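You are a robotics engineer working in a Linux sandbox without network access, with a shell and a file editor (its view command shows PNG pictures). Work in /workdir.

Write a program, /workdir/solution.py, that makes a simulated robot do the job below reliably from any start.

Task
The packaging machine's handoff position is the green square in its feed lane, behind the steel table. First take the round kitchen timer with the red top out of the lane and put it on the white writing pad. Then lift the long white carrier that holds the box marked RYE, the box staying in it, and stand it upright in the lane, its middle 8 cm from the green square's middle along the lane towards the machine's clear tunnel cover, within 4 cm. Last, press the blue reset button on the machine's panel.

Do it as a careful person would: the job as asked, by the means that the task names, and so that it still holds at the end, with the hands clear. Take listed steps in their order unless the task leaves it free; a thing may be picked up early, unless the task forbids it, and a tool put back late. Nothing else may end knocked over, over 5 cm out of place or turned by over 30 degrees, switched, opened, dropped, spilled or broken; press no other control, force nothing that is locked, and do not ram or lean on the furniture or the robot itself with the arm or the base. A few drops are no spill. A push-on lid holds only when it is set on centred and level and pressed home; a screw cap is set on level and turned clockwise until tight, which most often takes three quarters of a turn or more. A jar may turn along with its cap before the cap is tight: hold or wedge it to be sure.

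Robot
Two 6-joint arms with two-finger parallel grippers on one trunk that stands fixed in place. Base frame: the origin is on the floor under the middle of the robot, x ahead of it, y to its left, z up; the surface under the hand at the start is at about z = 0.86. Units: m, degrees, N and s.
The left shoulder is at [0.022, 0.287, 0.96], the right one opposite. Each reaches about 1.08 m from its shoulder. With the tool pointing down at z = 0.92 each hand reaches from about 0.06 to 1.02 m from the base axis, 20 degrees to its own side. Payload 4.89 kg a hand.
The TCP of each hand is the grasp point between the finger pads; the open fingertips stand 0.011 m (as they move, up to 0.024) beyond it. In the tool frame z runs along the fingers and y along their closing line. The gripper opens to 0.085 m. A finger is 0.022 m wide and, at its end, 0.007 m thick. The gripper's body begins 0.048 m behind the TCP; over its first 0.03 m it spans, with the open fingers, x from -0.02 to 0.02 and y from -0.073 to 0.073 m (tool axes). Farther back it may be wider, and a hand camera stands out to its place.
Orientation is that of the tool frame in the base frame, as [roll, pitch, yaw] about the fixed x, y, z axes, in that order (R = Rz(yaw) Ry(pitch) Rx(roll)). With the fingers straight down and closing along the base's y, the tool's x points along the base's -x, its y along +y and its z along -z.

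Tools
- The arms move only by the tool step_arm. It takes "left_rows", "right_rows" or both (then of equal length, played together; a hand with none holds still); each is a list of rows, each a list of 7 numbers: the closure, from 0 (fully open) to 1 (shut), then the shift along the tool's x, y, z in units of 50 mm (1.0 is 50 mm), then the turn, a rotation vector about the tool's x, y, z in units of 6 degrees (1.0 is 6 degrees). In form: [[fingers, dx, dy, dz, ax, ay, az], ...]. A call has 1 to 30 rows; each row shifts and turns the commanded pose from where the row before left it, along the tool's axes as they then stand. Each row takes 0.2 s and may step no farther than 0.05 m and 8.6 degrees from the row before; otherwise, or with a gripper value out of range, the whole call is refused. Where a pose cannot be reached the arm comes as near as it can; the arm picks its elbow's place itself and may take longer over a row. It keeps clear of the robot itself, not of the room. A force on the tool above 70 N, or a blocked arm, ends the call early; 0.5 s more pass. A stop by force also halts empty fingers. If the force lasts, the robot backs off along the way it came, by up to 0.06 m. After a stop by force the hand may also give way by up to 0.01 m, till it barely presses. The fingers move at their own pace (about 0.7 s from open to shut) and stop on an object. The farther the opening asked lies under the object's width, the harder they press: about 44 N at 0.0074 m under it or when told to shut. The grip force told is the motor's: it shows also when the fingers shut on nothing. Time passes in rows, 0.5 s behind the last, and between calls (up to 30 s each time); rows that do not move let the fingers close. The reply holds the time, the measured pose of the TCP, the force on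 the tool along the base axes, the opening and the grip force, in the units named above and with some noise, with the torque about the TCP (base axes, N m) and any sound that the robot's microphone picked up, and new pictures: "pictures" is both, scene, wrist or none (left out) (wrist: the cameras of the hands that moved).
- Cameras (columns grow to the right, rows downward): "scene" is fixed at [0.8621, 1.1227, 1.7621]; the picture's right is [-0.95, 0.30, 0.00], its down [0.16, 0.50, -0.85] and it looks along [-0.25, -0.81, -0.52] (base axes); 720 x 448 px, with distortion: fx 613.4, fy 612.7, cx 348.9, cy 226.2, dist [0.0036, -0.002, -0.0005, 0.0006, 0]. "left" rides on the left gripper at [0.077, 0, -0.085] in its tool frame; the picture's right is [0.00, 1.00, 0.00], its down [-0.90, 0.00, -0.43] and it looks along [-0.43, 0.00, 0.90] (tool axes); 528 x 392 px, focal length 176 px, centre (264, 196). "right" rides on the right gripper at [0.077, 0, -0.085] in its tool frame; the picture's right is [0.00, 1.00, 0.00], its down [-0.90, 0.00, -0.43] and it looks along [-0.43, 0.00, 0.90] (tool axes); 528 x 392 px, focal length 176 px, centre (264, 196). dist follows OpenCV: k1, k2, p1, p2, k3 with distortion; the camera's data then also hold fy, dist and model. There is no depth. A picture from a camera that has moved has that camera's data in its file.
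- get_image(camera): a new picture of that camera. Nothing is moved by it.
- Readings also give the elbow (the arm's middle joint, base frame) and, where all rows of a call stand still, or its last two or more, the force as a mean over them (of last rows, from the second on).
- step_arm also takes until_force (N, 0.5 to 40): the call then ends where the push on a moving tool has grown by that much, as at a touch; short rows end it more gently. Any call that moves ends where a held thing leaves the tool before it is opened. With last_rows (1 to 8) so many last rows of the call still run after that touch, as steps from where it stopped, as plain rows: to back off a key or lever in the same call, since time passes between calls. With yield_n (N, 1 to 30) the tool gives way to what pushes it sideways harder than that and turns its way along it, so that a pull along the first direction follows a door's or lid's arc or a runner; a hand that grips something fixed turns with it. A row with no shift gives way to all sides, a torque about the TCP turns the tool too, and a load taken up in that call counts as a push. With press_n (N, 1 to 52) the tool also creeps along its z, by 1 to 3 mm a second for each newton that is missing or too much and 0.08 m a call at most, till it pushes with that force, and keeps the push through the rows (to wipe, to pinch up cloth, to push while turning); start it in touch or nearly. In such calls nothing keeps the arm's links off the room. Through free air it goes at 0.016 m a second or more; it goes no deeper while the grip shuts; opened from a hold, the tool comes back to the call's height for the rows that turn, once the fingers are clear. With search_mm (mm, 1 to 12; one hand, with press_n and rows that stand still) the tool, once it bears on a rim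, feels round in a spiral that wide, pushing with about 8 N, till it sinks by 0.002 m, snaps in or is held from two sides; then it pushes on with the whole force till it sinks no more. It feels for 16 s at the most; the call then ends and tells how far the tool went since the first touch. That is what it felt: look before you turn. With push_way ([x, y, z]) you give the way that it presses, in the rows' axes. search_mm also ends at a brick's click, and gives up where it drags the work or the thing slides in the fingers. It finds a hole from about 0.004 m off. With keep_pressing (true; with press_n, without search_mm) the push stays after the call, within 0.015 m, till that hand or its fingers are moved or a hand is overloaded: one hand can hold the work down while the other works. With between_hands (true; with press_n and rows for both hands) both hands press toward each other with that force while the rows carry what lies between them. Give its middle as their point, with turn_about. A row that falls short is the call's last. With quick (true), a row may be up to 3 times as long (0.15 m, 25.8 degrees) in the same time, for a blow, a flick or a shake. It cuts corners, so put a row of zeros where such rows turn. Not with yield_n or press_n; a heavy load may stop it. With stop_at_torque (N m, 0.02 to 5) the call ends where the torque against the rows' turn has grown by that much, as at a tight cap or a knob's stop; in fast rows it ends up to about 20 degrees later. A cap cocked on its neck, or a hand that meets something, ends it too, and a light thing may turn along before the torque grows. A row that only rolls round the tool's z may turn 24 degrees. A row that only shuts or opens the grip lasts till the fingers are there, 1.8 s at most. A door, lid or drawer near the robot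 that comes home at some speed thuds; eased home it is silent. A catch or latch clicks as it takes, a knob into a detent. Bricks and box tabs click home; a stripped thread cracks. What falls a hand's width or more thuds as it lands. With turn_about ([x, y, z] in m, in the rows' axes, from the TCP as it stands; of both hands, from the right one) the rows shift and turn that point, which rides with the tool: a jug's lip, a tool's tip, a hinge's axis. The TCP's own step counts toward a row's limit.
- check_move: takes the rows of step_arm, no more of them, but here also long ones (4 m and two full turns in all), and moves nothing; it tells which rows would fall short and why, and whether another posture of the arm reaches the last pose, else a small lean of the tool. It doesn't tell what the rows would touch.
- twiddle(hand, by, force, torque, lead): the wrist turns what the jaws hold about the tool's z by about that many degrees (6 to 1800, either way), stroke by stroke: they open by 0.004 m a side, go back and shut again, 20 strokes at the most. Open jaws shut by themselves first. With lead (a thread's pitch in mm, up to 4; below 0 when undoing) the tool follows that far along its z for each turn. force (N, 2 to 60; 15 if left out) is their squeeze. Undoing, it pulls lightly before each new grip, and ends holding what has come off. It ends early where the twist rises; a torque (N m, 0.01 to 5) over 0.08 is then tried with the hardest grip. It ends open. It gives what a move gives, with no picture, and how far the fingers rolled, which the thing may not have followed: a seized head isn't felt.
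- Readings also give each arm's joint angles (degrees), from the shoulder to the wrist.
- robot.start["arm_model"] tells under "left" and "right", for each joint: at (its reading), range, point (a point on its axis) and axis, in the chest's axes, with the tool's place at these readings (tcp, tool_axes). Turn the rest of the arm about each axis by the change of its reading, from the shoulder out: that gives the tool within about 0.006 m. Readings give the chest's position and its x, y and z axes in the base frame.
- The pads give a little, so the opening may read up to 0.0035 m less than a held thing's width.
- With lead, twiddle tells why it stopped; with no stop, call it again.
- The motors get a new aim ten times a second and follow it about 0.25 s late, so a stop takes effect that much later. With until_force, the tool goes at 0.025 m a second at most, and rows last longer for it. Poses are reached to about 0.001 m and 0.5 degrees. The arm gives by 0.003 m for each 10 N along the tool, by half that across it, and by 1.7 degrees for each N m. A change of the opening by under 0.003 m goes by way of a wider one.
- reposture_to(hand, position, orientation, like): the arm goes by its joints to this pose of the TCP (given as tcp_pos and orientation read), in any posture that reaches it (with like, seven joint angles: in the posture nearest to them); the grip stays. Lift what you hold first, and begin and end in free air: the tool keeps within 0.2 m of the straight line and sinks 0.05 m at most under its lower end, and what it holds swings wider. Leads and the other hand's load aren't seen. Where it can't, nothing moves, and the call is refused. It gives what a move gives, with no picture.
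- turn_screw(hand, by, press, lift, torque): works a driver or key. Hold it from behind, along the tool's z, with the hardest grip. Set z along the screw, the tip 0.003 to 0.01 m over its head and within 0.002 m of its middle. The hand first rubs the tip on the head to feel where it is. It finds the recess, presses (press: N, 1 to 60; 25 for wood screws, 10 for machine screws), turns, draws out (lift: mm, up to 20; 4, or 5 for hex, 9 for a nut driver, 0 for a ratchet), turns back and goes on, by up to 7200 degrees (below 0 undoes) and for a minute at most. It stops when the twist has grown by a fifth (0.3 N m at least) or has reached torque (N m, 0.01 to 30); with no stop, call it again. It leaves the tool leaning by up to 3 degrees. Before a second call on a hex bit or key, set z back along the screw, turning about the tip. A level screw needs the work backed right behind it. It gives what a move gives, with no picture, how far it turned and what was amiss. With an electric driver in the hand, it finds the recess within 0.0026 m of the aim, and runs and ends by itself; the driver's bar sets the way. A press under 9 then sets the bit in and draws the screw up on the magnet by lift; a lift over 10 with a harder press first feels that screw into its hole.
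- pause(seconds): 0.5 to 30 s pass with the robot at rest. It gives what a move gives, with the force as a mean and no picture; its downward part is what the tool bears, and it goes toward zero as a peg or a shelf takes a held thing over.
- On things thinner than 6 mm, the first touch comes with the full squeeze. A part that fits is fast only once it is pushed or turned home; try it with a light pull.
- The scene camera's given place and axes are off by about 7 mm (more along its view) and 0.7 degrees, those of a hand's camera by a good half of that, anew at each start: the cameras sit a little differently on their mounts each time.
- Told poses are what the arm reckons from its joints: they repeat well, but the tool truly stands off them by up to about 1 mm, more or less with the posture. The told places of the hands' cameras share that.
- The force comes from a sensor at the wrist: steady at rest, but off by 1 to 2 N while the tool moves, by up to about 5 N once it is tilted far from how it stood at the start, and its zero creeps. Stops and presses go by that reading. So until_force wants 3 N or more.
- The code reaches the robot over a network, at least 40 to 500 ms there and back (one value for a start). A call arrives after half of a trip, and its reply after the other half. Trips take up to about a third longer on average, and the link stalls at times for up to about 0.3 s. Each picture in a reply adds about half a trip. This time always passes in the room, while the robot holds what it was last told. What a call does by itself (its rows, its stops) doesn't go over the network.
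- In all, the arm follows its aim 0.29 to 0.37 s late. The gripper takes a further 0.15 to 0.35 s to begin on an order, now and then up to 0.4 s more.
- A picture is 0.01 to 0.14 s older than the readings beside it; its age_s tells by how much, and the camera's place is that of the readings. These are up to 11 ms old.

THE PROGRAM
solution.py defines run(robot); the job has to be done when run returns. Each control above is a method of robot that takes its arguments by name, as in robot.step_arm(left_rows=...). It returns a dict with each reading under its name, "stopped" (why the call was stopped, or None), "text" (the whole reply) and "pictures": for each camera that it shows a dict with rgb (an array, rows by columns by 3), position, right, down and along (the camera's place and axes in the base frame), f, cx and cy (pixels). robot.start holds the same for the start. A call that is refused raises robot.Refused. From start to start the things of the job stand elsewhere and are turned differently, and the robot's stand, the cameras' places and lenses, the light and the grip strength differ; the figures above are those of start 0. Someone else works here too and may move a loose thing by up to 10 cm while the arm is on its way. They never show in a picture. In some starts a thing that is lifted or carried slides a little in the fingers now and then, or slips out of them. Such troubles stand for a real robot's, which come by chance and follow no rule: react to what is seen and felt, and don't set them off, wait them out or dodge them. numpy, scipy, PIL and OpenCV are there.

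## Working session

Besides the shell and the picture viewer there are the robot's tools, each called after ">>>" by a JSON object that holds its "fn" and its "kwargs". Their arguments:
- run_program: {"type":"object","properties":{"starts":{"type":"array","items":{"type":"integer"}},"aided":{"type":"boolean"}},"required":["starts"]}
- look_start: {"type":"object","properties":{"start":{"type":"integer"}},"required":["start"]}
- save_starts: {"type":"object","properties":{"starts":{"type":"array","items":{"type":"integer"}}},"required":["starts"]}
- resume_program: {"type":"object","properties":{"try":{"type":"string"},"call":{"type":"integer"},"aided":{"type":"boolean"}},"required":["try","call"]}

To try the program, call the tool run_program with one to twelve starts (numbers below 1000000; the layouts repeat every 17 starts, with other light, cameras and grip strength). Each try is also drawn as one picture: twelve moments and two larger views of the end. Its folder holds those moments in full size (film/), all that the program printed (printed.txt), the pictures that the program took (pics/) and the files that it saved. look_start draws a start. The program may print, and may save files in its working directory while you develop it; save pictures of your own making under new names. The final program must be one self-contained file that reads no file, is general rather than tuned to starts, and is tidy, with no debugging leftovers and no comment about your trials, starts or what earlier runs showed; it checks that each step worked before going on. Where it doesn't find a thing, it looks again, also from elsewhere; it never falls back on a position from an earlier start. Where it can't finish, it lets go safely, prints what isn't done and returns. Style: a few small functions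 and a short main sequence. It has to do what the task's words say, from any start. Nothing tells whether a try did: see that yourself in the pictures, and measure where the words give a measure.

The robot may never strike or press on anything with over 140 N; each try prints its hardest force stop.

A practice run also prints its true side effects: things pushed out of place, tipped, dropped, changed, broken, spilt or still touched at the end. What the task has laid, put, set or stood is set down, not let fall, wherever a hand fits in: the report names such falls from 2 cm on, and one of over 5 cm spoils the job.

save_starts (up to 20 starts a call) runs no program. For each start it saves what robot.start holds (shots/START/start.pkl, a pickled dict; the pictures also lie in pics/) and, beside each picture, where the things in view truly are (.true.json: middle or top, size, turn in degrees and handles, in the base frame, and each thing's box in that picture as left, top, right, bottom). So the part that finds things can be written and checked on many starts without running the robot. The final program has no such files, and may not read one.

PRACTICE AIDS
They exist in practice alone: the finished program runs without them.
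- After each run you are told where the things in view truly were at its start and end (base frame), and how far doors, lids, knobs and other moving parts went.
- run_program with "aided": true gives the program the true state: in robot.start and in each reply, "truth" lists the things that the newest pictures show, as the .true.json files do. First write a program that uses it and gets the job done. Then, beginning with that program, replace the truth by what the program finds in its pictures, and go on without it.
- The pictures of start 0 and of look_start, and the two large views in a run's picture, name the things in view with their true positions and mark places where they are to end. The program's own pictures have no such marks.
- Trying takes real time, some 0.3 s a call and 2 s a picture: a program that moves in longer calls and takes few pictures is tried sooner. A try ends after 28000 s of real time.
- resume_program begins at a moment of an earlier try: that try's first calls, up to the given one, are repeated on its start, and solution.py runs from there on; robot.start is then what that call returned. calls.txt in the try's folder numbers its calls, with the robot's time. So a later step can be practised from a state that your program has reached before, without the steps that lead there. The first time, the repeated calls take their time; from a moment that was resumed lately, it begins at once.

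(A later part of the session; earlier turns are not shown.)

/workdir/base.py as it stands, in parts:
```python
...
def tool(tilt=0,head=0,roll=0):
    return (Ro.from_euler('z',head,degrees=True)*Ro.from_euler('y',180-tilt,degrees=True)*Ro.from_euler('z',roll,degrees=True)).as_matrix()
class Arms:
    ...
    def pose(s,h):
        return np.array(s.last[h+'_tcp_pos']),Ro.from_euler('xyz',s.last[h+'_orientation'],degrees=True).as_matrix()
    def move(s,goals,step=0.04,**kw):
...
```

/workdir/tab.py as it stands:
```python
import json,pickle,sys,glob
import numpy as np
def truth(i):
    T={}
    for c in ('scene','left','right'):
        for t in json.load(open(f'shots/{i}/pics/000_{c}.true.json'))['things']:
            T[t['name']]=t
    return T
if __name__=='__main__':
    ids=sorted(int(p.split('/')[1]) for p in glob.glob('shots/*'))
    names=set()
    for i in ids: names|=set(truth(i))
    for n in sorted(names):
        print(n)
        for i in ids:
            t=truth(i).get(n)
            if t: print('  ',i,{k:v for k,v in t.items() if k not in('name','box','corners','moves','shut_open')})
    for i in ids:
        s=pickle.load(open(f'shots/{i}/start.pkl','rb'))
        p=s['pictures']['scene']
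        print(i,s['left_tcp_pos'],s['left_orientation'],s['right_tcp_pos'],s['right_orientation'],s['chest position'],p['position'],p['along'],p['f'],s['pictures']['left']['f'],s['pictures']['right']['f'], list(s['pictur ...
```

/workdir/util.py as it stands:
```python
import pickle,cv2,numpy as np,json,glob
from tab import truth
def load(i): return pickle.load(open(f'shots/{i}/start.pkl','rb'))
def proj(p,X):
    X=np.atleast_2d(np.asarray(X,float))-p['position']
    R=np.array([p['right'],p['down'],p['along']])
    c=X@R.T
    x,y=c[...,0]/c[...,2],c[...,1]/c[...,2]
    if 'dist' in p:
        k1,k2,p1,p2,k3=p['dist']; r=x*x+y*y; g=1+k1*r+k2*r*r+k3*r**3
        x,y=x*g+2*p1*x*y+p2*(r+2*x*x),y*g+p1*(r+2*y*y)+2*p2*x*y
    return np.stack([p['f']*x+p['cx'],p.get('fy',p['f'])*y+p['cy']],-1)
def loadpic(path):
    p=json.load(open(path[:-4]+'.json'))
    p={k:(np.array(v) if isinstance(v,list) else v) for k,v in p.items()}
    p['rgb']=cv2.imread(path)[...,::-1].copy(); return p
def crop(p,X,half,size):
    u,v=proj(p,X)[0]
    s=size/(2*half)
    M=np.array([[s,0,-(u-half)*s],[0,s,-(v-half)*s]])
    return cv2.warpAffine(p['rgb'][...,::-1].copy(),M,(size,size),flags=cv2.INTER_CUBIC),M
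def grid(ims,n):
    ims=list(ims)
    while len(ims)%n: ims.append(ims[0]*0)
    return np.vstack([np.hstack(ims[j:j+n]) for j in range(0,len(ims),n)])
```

```bash
cd /workdir; ls runs/002_start5 runs/002_start5/*/; cut -c1-250 runs/002_start5/printed.txt | head -80; cat runs/002_start5/calls.txt | cut -c1-200
```

```text
runs/002_start5:
calls.txt
film
film.png
pics
printed.txt
solution.py

runs/002_start5/film/:
00_0s.png
01_2s.png
02_2s.png
03_4s.png
04_7s.png
05_9s.png
06_9s.png
07_12s.png
08_14s.png
09_17s.png
10_17s.png
11_18s.png

runs/002_start5/pics/:
000_left.json
000_left.png
000_right.json
000_right.png
000_scene.json
000_scene.png
001_left.json
001_left.png
001_right.json
001_right.png
001_scene.json
001_scene.png
002_left.json
002_left.png
002_right.json
002_right.png
002_scene.json
002_scene.png
003_left.json
003_left.png
003_right.json
003_right.png
003_scene.json
003_scene.png
004_right.json
004_right.png
004_scene.json
004_scene.png
006_left.json
006_left.png
006_scene.json
006_scene.png
007_left.json
007_left.png
007_scene.json
007_scene.png
008_left.json
008_left.png
008_scene.json
008_scene.png
010_left.json
010_left.png
dict_keys(['kitchen timer', 'writing pad', 'walled loaf carrier', 'packaging machine handoff position', 'packaging machine reset button', 'small white bread box', 'small rye bread box'])
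2.3 right [ 0.545 -0.433  1.12 ] err [-0.0002  0.0002  0.    ] [ 0.1  0.1 -0. ] F [-0.3, 0.1, 0.6] M [-0.03, -0.05, -0.01] w 0.0852 0.1 None
2.3 left [ 0.545 -0.053  1.12 ] err [-0.0006  0.0001  0.0006] [ 0.1  0.  -0. ] F [0.1, 0.8, 0.1] M [-0.13, 0.01, 0.02] w 0.0852 0.0 None
t: 2.3
left_tcp_pos: [0.5444, -0.0529, 1.1206]
left_orientation: [179.9, 0.0, 180.0]
left_wrist_force: [0.1, 0.8, 0.1]
left_moment: [-0.13, 0.01, 0.02]
left_width: 0.0852
left_gripper_force: 0.0
left_joint angles: [32.9, 23.9, 0.0, 64.0, 87.8, 90.0, 32.9]
left_elbow: [0.2011, 0.3201, 1.3488]
right_tcp_pos: [0.5448, -0.4328, 1.12]
right_orientation: [179.9, -0.1, -180.0]
right_wrist_force: [-0.3, 0.1, 0.6]
right_moment: [-0.03, -0.05, -0.01]
right_width: 0.0852
right_gripper_force: 0.1
right_joint angles: [-17.6, -3.3, 0.0, 96.5, 93.1, 89.9, -17.6]
right_elbow: [0.039, -0.406, 1.384]
left joints allow a turn about the tool's z of: [200.0, -140.0]
right joints allow a turn about the tool's z of: [190.0, -150.0]
chest position: [-0.0001, 0.0001, 0.9598]
chest axes: [[1.0, -0.0001, 0.0], [0.0001, 1.0, 0.0], [0.0, 0.0, 1.0]]
dict_keys(['stopped', 'text', 't', 'left_tcp_pos', 'left_orientation', 'left_wrist_force', 'left_moment', 'left_width', 'left_gripper_force', 'left_joint angles', 'left_elbow', 'right_tcp_pos', 'right_orientation', 'right_wrist_force', 'right_moment'
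4.3 right [ 0.465 -0.433  1.1  ] err [ 0.0005  0.0005 -0.0001] [-0.3 -0.   0.1] F [0.9, -0.9, -1.1] M [0.06, 0.05, 0.1] w 0.0852 0.1 None
4.3 left [ 0.465 -0.053  1.1  ] err [0.0006 0.0009 0.0001] [ 0.  -0.  -0.1] F [0.4, -1.2, -0.6] M [0.15, 0.02, 0.06] w 0.0852 0.1 None
7.3 right [ 0.8  -0.22  1.12] err [ 0.0004 -0.0008  0.0006] [ 0.1 -0.2 -0.2] F [0.4, 0.0, -0.4] M [-0.02, 0.06, 0.01] w 0.0852 0.0 None
7.3 left [0.7  0.18 1.2 ] err [ 0.0001  0.0002 -0.0016] [ 0.   0.2 -0.1] F [-0.3, -0.5, -1.0] M [0.08, -0.08, 0.02] w 0.0852 0.0 None
8.9 right [ 0.877 -0.248  1.02 ] err [-0.0009 -0.0005  0.0011] [0.3 0.2 0. ] F [0.8, -0.4, -0.4] M [0.01, 0.07, 0.03] w 0.0852 0.0 None
10.5 right [ 0.8  -0.32  1.12] err [ 0.0003  0.0007 -0.0003] [-0.2 -0.3 -0.1] F [0.9, -0.5, -1.0] M [0.03, 0.08, 0.01] w 0.0852 0.1 None
12.5 left [0.85 0.06 1.12] err [0.0004 0.0008 0.0013] [-0.1 -0.   0.3] F [-0.6, -0.9, -0.8] M [0.1, -0.11, 0.05] w 0.0852 0.0 None
13.9 left [0.95 0.04 1.08] err [-0.0008 -0.0009  0.0005] [-0.  -0.1 -0.1] F [-1.7, -1.1, -1.0] M [0.1, -0.22, 0.13] w 0.0852 0.0 None
16.7 left [0.99  0.035 1.06 ] err [ 0.0006  0.0005 -0.0007] [-0.  -0.1 -0.1] F [-0.7, -1.1, -1.0] M [0.1, -0.13, 0.1] w 0.0 17.9 None
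t: 16.7
left_tcp_pos: [0.9906, 0.0355, 1.0593]
left_orientation: [180.0, 55.1, 164.9]
left_wrist_force: [-0.7, -1.1, -1.0]
left_moment: [0.1, -0.13, 0.1]
left_width: 0.0
left_gripper_force: 17.9
left_joint angles: [14.7, 57.2, 0.0, 43.8, 156.0, 89.7, -0.2]
left_elbow: [0.4039, 0.3231, 1.1901]
right_tcp_pos: [0.8005, -0.319, 1.1197]
right_orientation: [-179.8, 20.2, -180.0]
right_wrist_force: [0.7, -0.8, -1.0]
right_moment: [0.06, 0.06, 0.04]
right_width: 0.0852
right_gripper_force: 0.0
right_joint angles: [-2.8, 23.1, 0.0, 72.5, 115.8, 89.2, -2.7]
right_elbow: [0.227, -0.421, 1.3511]
left joints allow a turn about the tool's z of: [170.0, -170.0]
chest position: [-0.0001, 0.0001, 0.9598]
chest axes: [[1.0, 0.0, 0.0], [0.0, 1.0, 0.0], [0.0, 0.0, 1.0]]
{'stopped': None, 'text': 'left hand would fall short: row 1 (row 1: joint 3 at its end (1 is at the shoulder); short by 0.117 m and 0.0 degrees; no clear posture reaches the last pose from here)', 'left hand would fall short': 'row 1 (row 1: joint 3
dict_keys(['stopped', 'text', 'taken', 'truth', 'pictures']) taken
t: 18.0
left_tcp_pos: [0.9905, 0.0354, 1.0592]
left_orientation: [180.0, 55.1, 164.9]
left_wrist_force: [-1.1, -1.2, -1.5]
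left_mean force: [-0.85, -1.26, -1.41]
left_moment: [0.1, -0.22, 0.12]
left_width: 0.0
left_gripper_force: 18.0
left_joint angles: [14.7, 57.2, 0.0, 43.8, 156.0, 89.7, -0.2]
left_elbow: [0.4039, 0.3231, 1.1901]
right_tcp_pos: [0.8005, -0.319, 1.1197]
right_orientation: [-179.8, 20.2, -180.0]
right_wrist_force: [0.9, -0.5, -0.9]
right_mean force: [0.64, -0.62, -0.77]
right_moment: [0.03, 0.09, 0.04]
right_width: 0.0852
right_gripper_force: 0.1
right_joint angles: [-2.8, 23.1, 0.0, 72.5, 115.8, 89.2, -2.7]
right_elbow: [0.227, -0.421, 1.3511]
chest position: [-0.0001, 0.0001, 0.9598]
chest axes: [[1.0, 0.0, 0.0], [0.0, 1.0, 0.0], [0.0, 0.0, 1.0]]
1 2.3 s step_arm
2 4.3 s step_arm
3 7.3 s step_arm
4 8.9 s step_arm
5 10.5 s step_arm
6 12.5 s step_arm
7 13.9 s step_arm
8 16.7 s step_arm
9 16.8 s check_move
10 16.9 s get_image
11 18.0 s pause
```

```bash
cd /workdir; cat > sheet.py <<'E'
import sys
from util import *
# sheet.py dir ncols scale names...
d=sys.argv[1]; n=int(sys.argv[2]); s=float(sys.argv[3])
ims=[]
for nm in sys.argv[4:]:
    for f in sorted(glob.glob(f'{d}/pics/{nm}.png')):
        m=cv2.imread(f); m=cv2.resize(m,None,fx=s,fy=s,interpolation=cv2.INTER_CUBIC if s>1 else cv2.INTER_AREA)
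        cv2.putText(m,f.split('/')[-3][-9:]+' '+f.split('/')[-1][:-4],(3,14),0,0.45,(0,255,255),1); ims.append(m)
H=max(m.shape[0] for m in ims); W=max(m.shape[1] for m in ims)
ims=[cv2.copyMakeBorder(m,0,H-m.shape[0],0,W-m.shape[1],0) for m in ims]
cv2.imwrite('v/a.png',grid(ims,n))
E
python3 sheet.py runs/002_start5 3 1 001_right 001_left 002_right 002_left 003_right 004_right 006_left 007_left 008_left; cp v/a.png v/b.png; python3 sheet.py runs/002_start5 2 1 002_scene 004_scene 007_scene 008_scene
```

```text
(no output)
```

View /workdir/v/b.png

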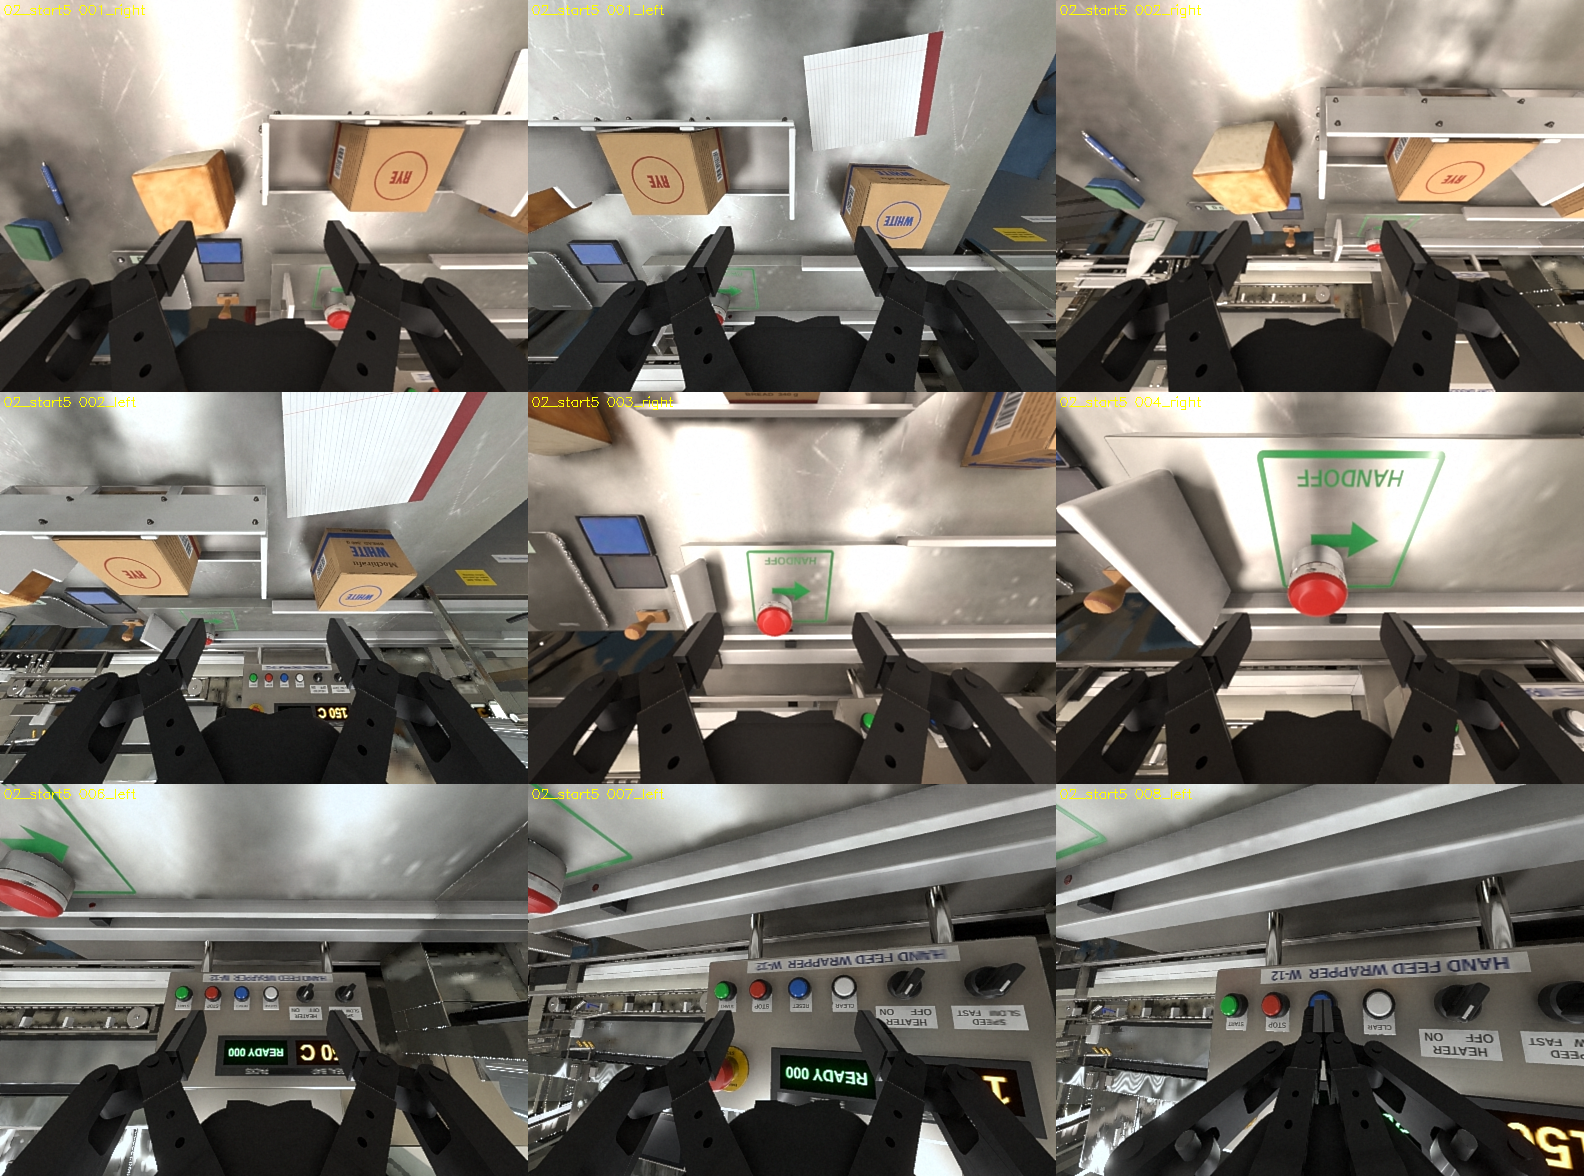

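View /workdir/v/a.png

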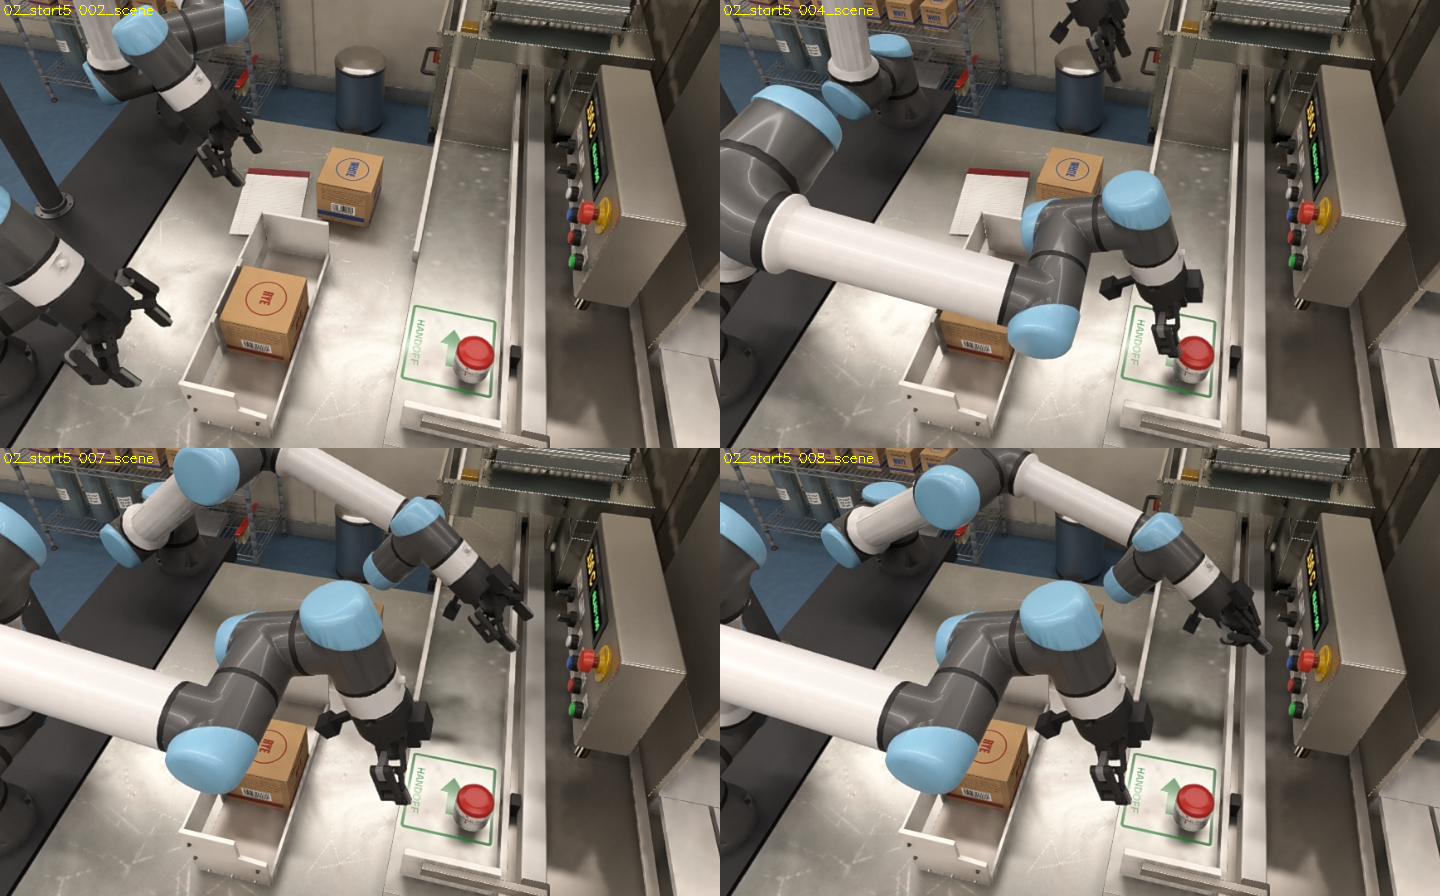

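```bash
cd /workdir; cat > ov.py <<'E'
from util import *
import itertools
def boxedges(x0,x1,y0,y1,z0,z1):
    P=np.array(list(itertools.product((x0,x1),(y0,y1),(z0,z1))))
    return [(P[i],P[j]) for i in range(8) for j in range(i) if bin(i^j).count('1')==1]
def draw(p,X,half,size,edges,col=(0,255,0)):
    im,M=crop(p,X,half,size)
    o=im.copy()
    for a,b in edges:
        u=(proj(p,[a,b])-0.5)@M[:,:2].T+M[:,2]
        cv2.line(o,tuple((u[0]*16).astype(int)),tuple((u[1]*16).astype(int)),col,1,cv2.LINE_AA,4)
    return cv2.addWeighted(o,.6,im,.4,0)
CAR=[(-.069,-.063,-.183,.1935,.04,.118),(-.069,.02,-.189,-.183,0,.138),(.02,.073,-.189,-.183,0,.08),(-.063,.073,.1875,.1935,0,.118),(.067,.073,-.183,.1875,0,.025)]
if __name__=='__main__':
    ims=[]
    for i,p,h in [(4,load(4)['pictures']['scene'],100),(12,load(12)['pictures']['scene'],110),(6,load(6)['pictures']['scene'],120),(5,loadpic('runs/002_start5/pics/002_right.png'),150),(5,loadpic('runs/002_start5/pics/002_left.png'),150),(9,load(9)['pictures']['right'],120)]:
        c=np.array(truth(i)['walled loaf carrier']['centre']); o=np.r_[c[:2],.86]
        ims.append(draw(p,c,h,560,[(a+o,b+o) for B in CAR for a,b in boxedges(*B)]))
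    cv2.imwrite('v/a.png',grid(ims,3))
E
python3 ov.py
```

```text
(no output)
```

View /workdir/v/a.png

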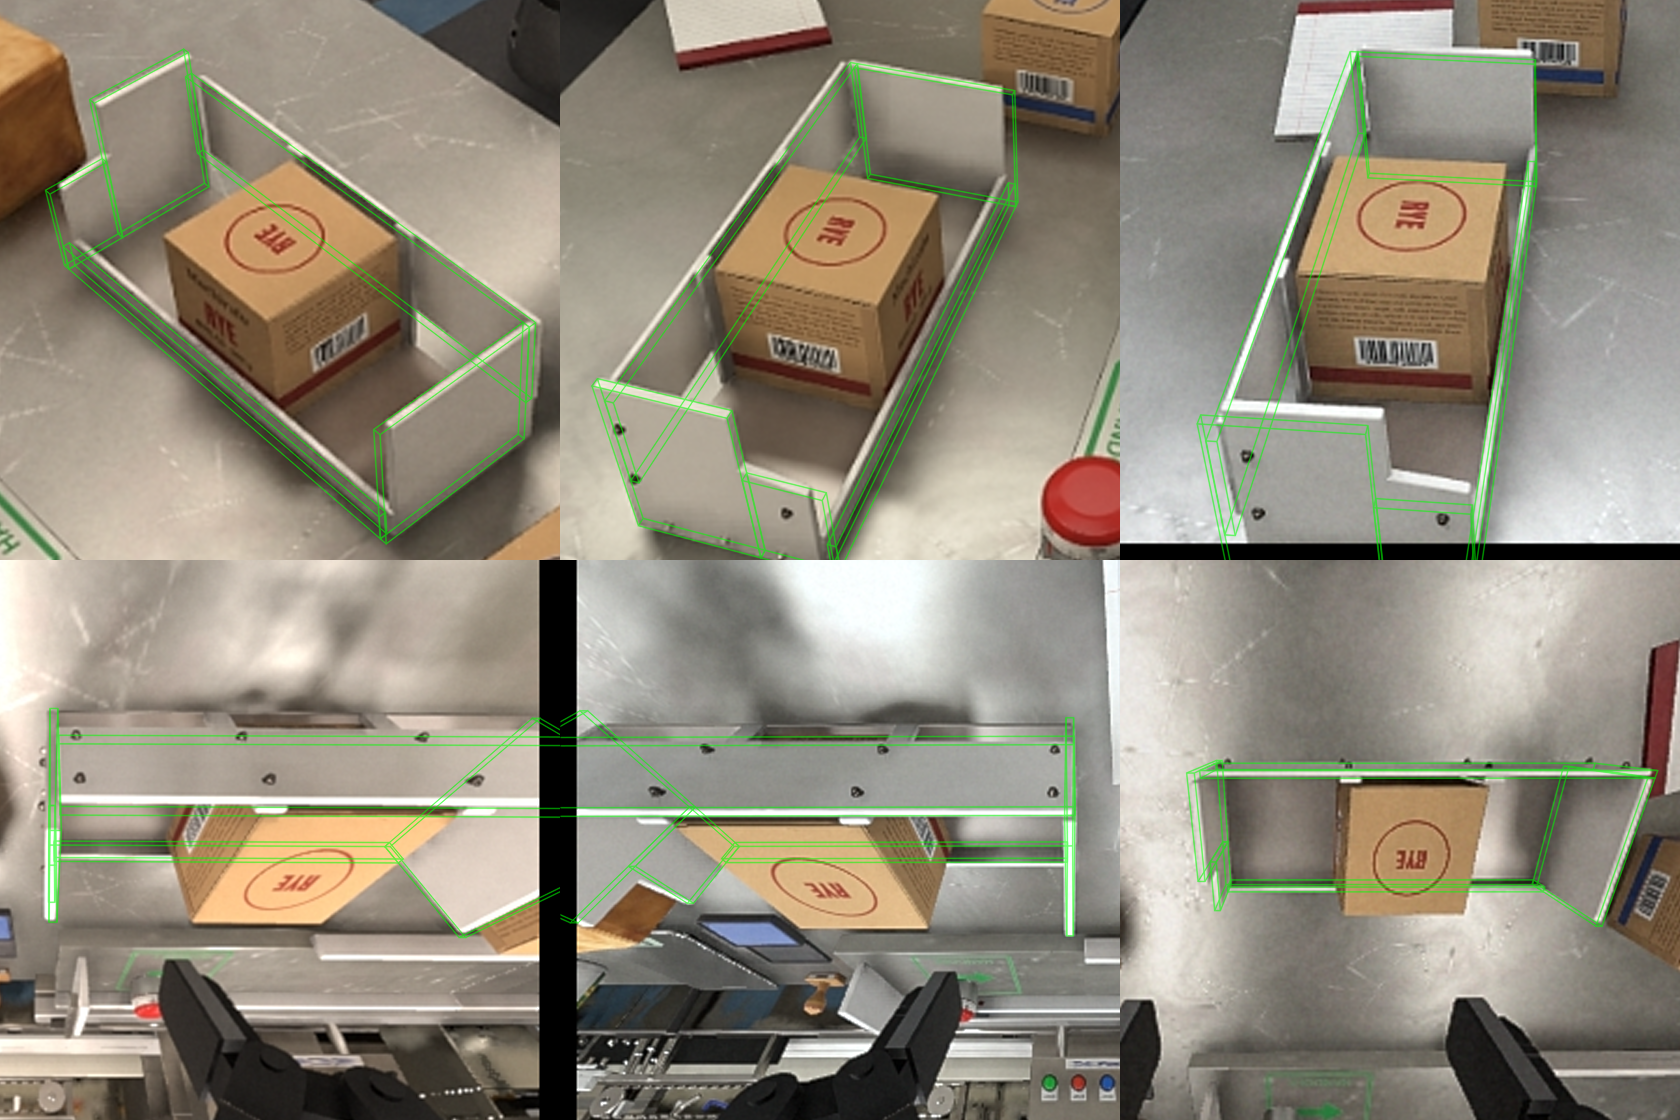

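```bash
cd /workdir; python3 - <<'E'
from ov import *
LANE=[(.785,.795,.16,.7,.9,.93),(.965,.975,-.2,.7,.9,.945),(.805,.958,-.165,-.15,.905,.985),(.798,.962,-.082,.082,.9,.9),(1.065,1.18,.09,.5,1.0,1.2)]
ims=[]
for i,p,h in [(4,load(4)['pictures']['scene'],130),(12,load(12)['pictures']['scene'],120),(15,load(15)['pictures']['scene'],110),(5,loadpic('runs/002_start5/pics/003_right.png'),150),(5,loadpic('runs/002_start5/pics/004_right.png'),250),(14,load(14)['pictures']['scene'],150)]:
    c=np.array(truth(i)['packaging machine handoff position']['top']); o=np.r_[0,c[1],0]
    t=np.array(truth(i)['kitchen timer']['centre'])
    E=[(a+o,b+o) for B in LANE for a,b in boxedges(*B)]
    for z in (.9,.934,.957):
        th=np.linspace(0,2*np.pi,17); P=np.c_[t[0]+.031*np.cos(th),t[1]+.031*np.sin(th),th*0+z]
        E+=list(zip(P[:-1],P[1:]))
    ims.append(draw(p,c,h,560,E,(255,0,255)))
cv2.imwrite('v/a.png',grid(ims,3))
E
```

```text
(no output)
```

View /workdir/v/a.png

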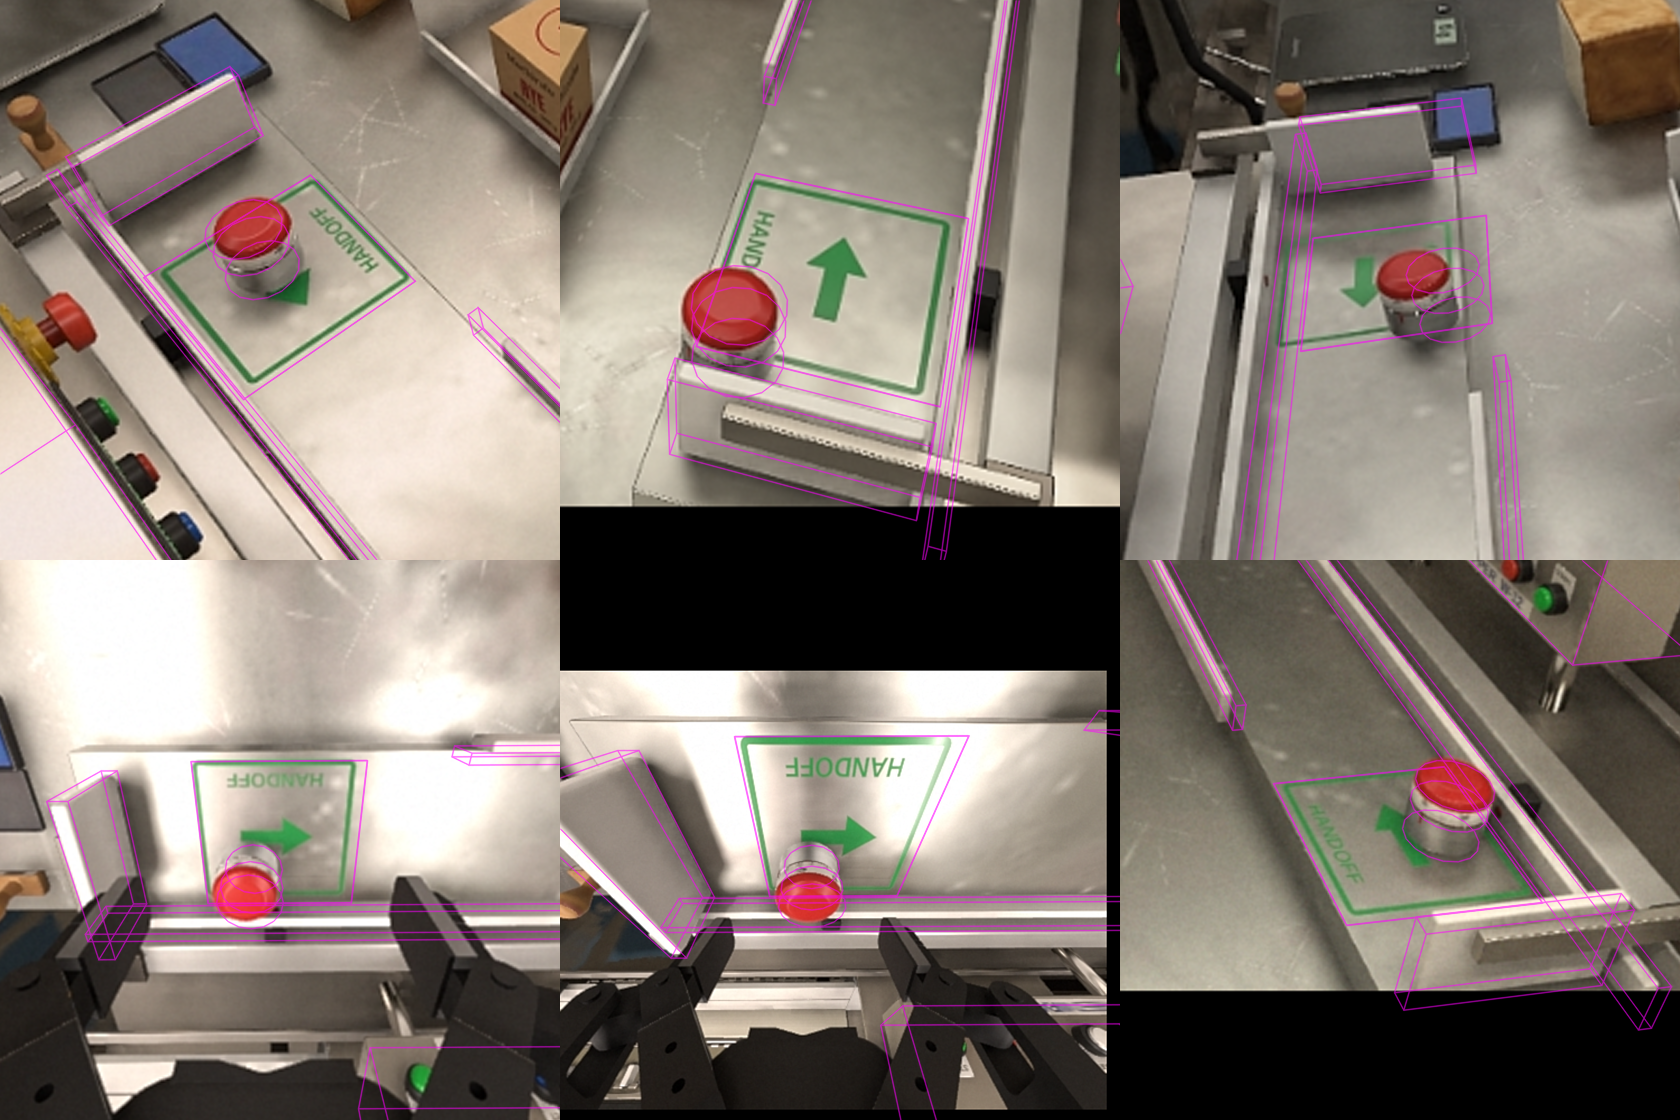

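```bash
cd /workdir; cat base.py > solution.py; cat >> solution.py <<'E'
A=np.array
UP=A([0,0,1.])
def run(robot):
    a=Arms(robot); T={}
    def upd(r):
        for t in r.get('truth',[]):
            n=t['name']
            if n in T and 'centre' in t and (np.abs(A(t['centre'])-T[n]['centre']).max()>0.0015 or t.get('now')!=T[n].get('now')): print('      ',n,t['centre'],t.get('yaw'),t.get('tilt'),t.get('now'))
            T[n]=t
        ex=[l for l in r['text'].split('\n') if not l.startswith(('t:','left_','right_','chest','left joints','right joints'))]
        if ex: print('      TEXT',ex)
        return r
    def mv(g,**kw): return upd(a.move(g,**kw))
    def grip(hs,c,**kw):
        for h in hs: a.grip[h]=c
        a.last=upd(robot.step_arm(**{h+'_rows':[[c,0,0,0,0,0,0]]*3 for h in hs},**kw))
        print('grip',[(a.last[h+'_width'],a.last[h+'_gripper_force'],a.last[h+'_wrist_force'],a.last[h+'_moment']) for h in hs])
    upd(robot.start)
    H=A(T['packaging machine handoff position']['top']); yh=H[1]
    C=lambda n:A(T[n]['centre'])
    mv({'right':(A([0.80,yh,1.12]),tool(10)),'left':(A([0.42,0.55,1.22]),tool(0))},pictures='both')
    for k in range(3):
        t=C('kitchen timer')
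        head=10 if t[1]-yh>-0.06 else (45 if t[0]>0.89 else 65)
        R=tool(15,head); g=t+0.008*UP
        mv({'right':(g-0.09*R[:,2],R)},pictures='both')
        if np.linalg.norm(t-C('kitchen timer'))<0.004: break
    a.grip['right']=0.08
    mv({'right':(g,R)},step=0.015,pictures='both')
    grip(['right'],1,pictures='wrist')
    mv({'right':(g+[-0.04,0,0.13],R)},step=0.025,pictures='wrist')
    R=tool(15,head)
    p=C('writing pad')
    mv({'right':(A([p[0]+0.08*np.cos(np.radians(head)),p[1]+0.08*np.sin(np.radians(head)),1.055]),R)},pictures='both')
    p=C('writing pad')
    mv({'right':(A([p[0],p[1],1.03]),R)},pictures='wrist')
    mv({'right':(A([p[0],p[1],0.868+0.025+0.012]),R)},step=0.025,pictures='wrist')
    mv({'right':(A([p[0],p[1],0.868+0.025-0.01]),R)},step=0.002,until_force=4)
    grip(['right'],0,pictures='wrist')
    mv({'right':(A([p[0],p[1],1.12]),R)},pictures='both')
    c=C('walled loaf carrier')
    mv({'right':(A([c[0],c[1]-0.19,1.15]),tool(10))},pictures='both')
    for k in range(3):
        c=C('walled loaf carrier'); yaw=T['walled loaf carrier']['yaw']
        def goals(c,yaw,z):
            Z=Ro.from_euler('z',yaw,degrees=True).as_matrix(); o=A([c[0],c[1],z])
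            return {'right':(o+Z@[-0.005,-0.186,0.123],tool(15,yaw)),'left':(o+Z@[-0.005,0.19,0.105],tool(30,yaw))}
        a.grip['right']=a.grip['left']=0.5
        mv(goals(c,yaw,0.86+0.09),pictures='both')
        if np.linalg.norm(c-C('walled loaf carrier'))<0.004: break
    mv(goals(c,yaw,0.86),step=0.015,pictures='both')
    grip(['left','right'],1,pictures='wrist')
    mv(goals(c,yaw,0.95),step=0.015,pictures='both')
    goal=H+[-0.002,0.08,0]
    mv(goals(goal,0,0.95),step=0.02,pictures='both')
    mv(goals(goal,0,0.89),step=0.003,until_force=6,pictures='both')
    grip(['left','right'],0.5)
    G=goals(goal,0,0.9)
    mv({h:(p-0.09*R[:,2],R) for h,(p,R) in G.items()},step=0.02,pictures='both')
    b=A([1.046,yh+0.24,1.04])
    h,o,s=('left','right',1) if b[1]>0 else ('right','left',-1)
    a.grip[o]=a.grip[h]=0
    mv({o:(A([0.5,-s*0.45,1.22]),tool(0)),h:(a.pose(h)[0]+[-0.03,0,0.05],a.pose(h)[1])})
    R=tool(55,-s*15,90)
    tip=min([A([x,y,0.024]) for x in(-.008,.008) for y in (-.006,.006)],key=lambda v:-(R@v)[0])
    g=b-R@tip
    mv({h:(g+[-0.14,0,0.08],R)},pictures='both')
    mv({h:(g+[-0.05,0,0.02],R)},pictures='both')
    a.grip[h]=1
    mv({h:(g+[-0.02,0,0],R)},step=0.005,pictures='both')
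    mv({h:(g+[-0.004,0,0],R)},step=0.004)
    for k in range(9):
        r=mv({h:(g+[-0.002+0.0015*k,0,0],R)},step=0.004)
        if abs(r[h+'_wrist_force'][0])>14: break
    robot.get_image(camera=h); robot.get_image(camera='scene')
    mv({h:(g+[-0.05,0,0.02],R)},pictures='both')
    a.grip[h]=0
    mv({h:(g+[-0.14,0,0.08],R)},pictures='both')
E
cp solution.py aided1.py
```

```text
(no output)
```

>>> {"fn": "run_program", "kwargs": {"starts": [2], "aided": true}}

```text
start 2: the program ran to its end; ended at 89 s after 37 calls; force stops 0; side effects: none; picture: runs/003_start2/film.png
truly, at the start (base frame, m): kitchen timer middle [0.911, -0.39, 0.917], turned -118.0 degrees; writing pad middle [0.296, -0.054, 0.864], turned 102.0 degrees; walled loaf carrier middle [0.612, -0.251, 0.929], turned 0.0 degrees; packaging machine handoff position top [0.88, -0.32, 0.9], turned -90.0 degrees; packaging machine reset button middle [1.054, -0.08, 1.04], slid to -0.0 (shut 0.0, open 0.004); bread block middle [0.6, -0.65, 0.919]; small rye bread box middle [0.617, -0.25, 0.92], turned -90.0 degrees; feed pusher middle [0.913, -0.479, 0.949], slid to 0.0 (shut 0.0, open 1.28); small white bread box middle [0.687, 0.11, 0.915], turned -92.0 degrees; dial middle [0.911, -0.39, 0.948], turned to 0.0 degrees (shut 0.0, open 355.0); ink pad middle [0.82, -0.635, 0.868], turned -90.0 degrees
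truly, at the end (base frame, m): kitchen timer middle [0.295, -0.053, 0.885], turned -126.0 degrees; writing pad middle [0.296, -0.054, 0.864], turned 102.0 degrees; walled loaf carrier middle [0.877, -0.239, 0.969], turned 0.0 degrees; packaging machine reset button middle [1.054, -0.08, 1.04], slid to -0.0 (shut 0.0, open 0.004); packaging machine emergency stop middle [1.04, -0.18, 1.145], slid to 0.0 (shut 0.0, open 0.008); counter clear button middle [1.054, -0.025, 1.04], slid to -0.0 (shut 0.0, open 0.004); packaging machine stop button middle [1.054, -0.135, 1.04], slid to -0.0 (shut 0.0, open 0.004); heater switch middle [1.051, 0.04, 1.04], turned to 35.0 degrees (shut -35.0, open 35.0); packaging machine start button middle [1.054, -0.19, 1.04], slid to -0.0 (shut 0.0, open 0.004); small rye bread box middle [0.882, -0.237, 0.96], turned -90.0 degrees; speed dial middle [1.051, 0.115, 1.04], turned to 40.0 degrees (shut -40.0, open 40.0); small white bread box middle [0.687, 0.11, 0.915], turned -92.0 degrees; feed pusher middle [0.913, -0.479, 0.949], slid to 0.0 (shut 0.0, open 1.28)
truly, parts that move: packaging machine reset button slides from 0 (shut) to 4 (open) mm: -0 at the start, -0 to 4 on the way, -0 at the end; feed pusher slides from 0 (shut) to 1280 (open) mm: 0 at the start, 0 to 0 on the way, 0 at the end; dial turns from 0 (shut) to 355 (open) degrees: 0 at the start, 0 to 0.1 on the way, 0.1 at the end; packaging machine emergency stop slides from 0 (shut) to 8 (open) mm: 0 at the start, 0 to 0 on the way, 0 at the end; packaging machine start button slides from 0 (shut) to 4 (open) mm: -0 at the start, -0 to -0 on the way, -0 at the end; packaging machine stop button slides from 0 (shut) to 4 (open) mm: -0 at the start, -0 to -0 on the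 way, -0 at the end; tunnel guard lid turns from 0 (shut) to 195 (open) degrees: -0 at the start, -0 to -0 on the way, -0 at the end; counter clear button slides from 0 (shut) to 4 (open) mm: -0 at the start, -0 to -0 on the way, -0 at the end
0.7, -0.1] M [-0.09, 0.23, -0.05] w 0.0848 0.1 None
67.9 right [ 0.8816 -0.0783  1.1289] err [-0.0003 -0.     -0.0005] [-0.2 -0.1 -0.2] F [4.2, 0.7, 4.4] M [-0.13, 0.83, 0.03] w 0.0848 0.0 None
69.8 right [ 0.9716 -0.0783  1.0689] err [-0.0003  0.0006  0.0003] [ 0.1 -0.1  0.3] F [3.1, 0.5, 4.5] M [-0.16, 0.78, 0.02] w 0.0848 0.1 None
72.7 right [ 1.0016 -0.0783  1.0489] err [ 0.0003 -0.0009  0.    ] [ 0.1 -0.1 -0.1] F [4.0, 0.4, 5.2] M [-0.14, 0.94, 0.07] w 0.0 28.9 None
74.8 right [ 1.0176 -0.0783  1.0489] err [-0.0001  0.0006 -0.0002] [ 0.1  0.  -0.1] F [4.3, 1.1, 5.0] M [-0.21, 0.92, 0.0] w 0.0 29.2 None
75.9 right [ 1.0196 -0.0783  1.0489] err [ 0.0005 -0.0001 -0.0002] [-0.4  0.2 -0.1] F [4.2, 0.9, 4.7] M [-0.17, 0.88, -0.02] w 0.0 29.1 None
77.4 right [ 1.0211 -0.0783  1.0489] err [-0.0005  0.0001 -0.0002] [ 0.1 -0.1 -0.1] F [4.3, 1.4, 4.8] M [-0.2, 0.9, -0.06] w 0.0 28.8 None
78.6 right [ 1.0226 -0.0783  1.0489] err [-0.0002  0.0001  0.0002] [0.1 0.  0.4] F [2.9, 1.0, 4.3] M [-0.2, 0.9, -0.05] w 0.0 29.7 None
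       packaging machine reset button [1.054, -0.08, 1.04] None None 0.0001
79.8 right [ 1.0241 -0.0783  1.0489] err [ 0.0001 -0.0001  0.0002] [ 0.1  0.  -0.3] F [2.0, 0.0, 4.5] M [-0.14, 0.87, -0.01] w 0.0 29.0 None
       packaging machine reset button [1.055, -0.08, 1.04] None None 0.0014
80.9 right [ 1.0256 -0.0783  1.0489] err [-0.0001 -0.0004  0.    ] [0.1 0.  0.2] F [1.1, 0.2, 6.1] M [-0.22, 0.87, -0.04] w 0.0 28.9 None
       packaging machine reset button [1.057, -0.08, 1.04] None None 0.0028
      TEXT ['heard: click']
82.1 right [ 1.0271 -0.0783  1.0489] err [-0.0007  0.0001  0.0001] [0.1 0.  0.2] F [0.7, -0.2, 6.2] M [-0.23, 0.84, -0.07] w 0.0 28.8 None
       packaging machine reset button [1.058, -0.08, 1.04] None None 0.0036
83.3 right [ 1.0286 -0.0783  1.0489] err [-0.0015  0.0003 -0.0002] [-0.1 -0.2 -0.4] F [-7.2, -0.7, 4.8] M [-0.19, 0.86, -0.15] w 0.0 29.2 None
       packaging machine reset button [1.058, -0.08, 1.04] None None 0.004
84.4 right [ 1.0301 -0.0783  1.0489] err [-0.0028  0.0002  0.0001] [-0.3  0.3 -0.2] F [-16.6, -2.9, 3.1] M [-0.15, 1.04, -0.23] w 0.0 28.7 None
86.7 right [ 0.9716 -0.0783  1.0689] err [ 0.0056 -0.001  -0.0013] [ 0.3 -0.2  0.4] F [3.6, 0.8, 4.9] M [-0.17, 0.87, 0.01] w 0.0 29.1 None
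       packaging machine reset button [1.054, -0.08, 1.04] None None -0.0
88.6 right [ 0.8816 -0.0783  1.1289] err [ 0.0005  0.0011 -0.0002] [-0.1 -0.1 -0.1] F [4.1, 1.4, 5.1] M [-0.21, 0.94, -0.08] w 0.0852 0.0 None
```

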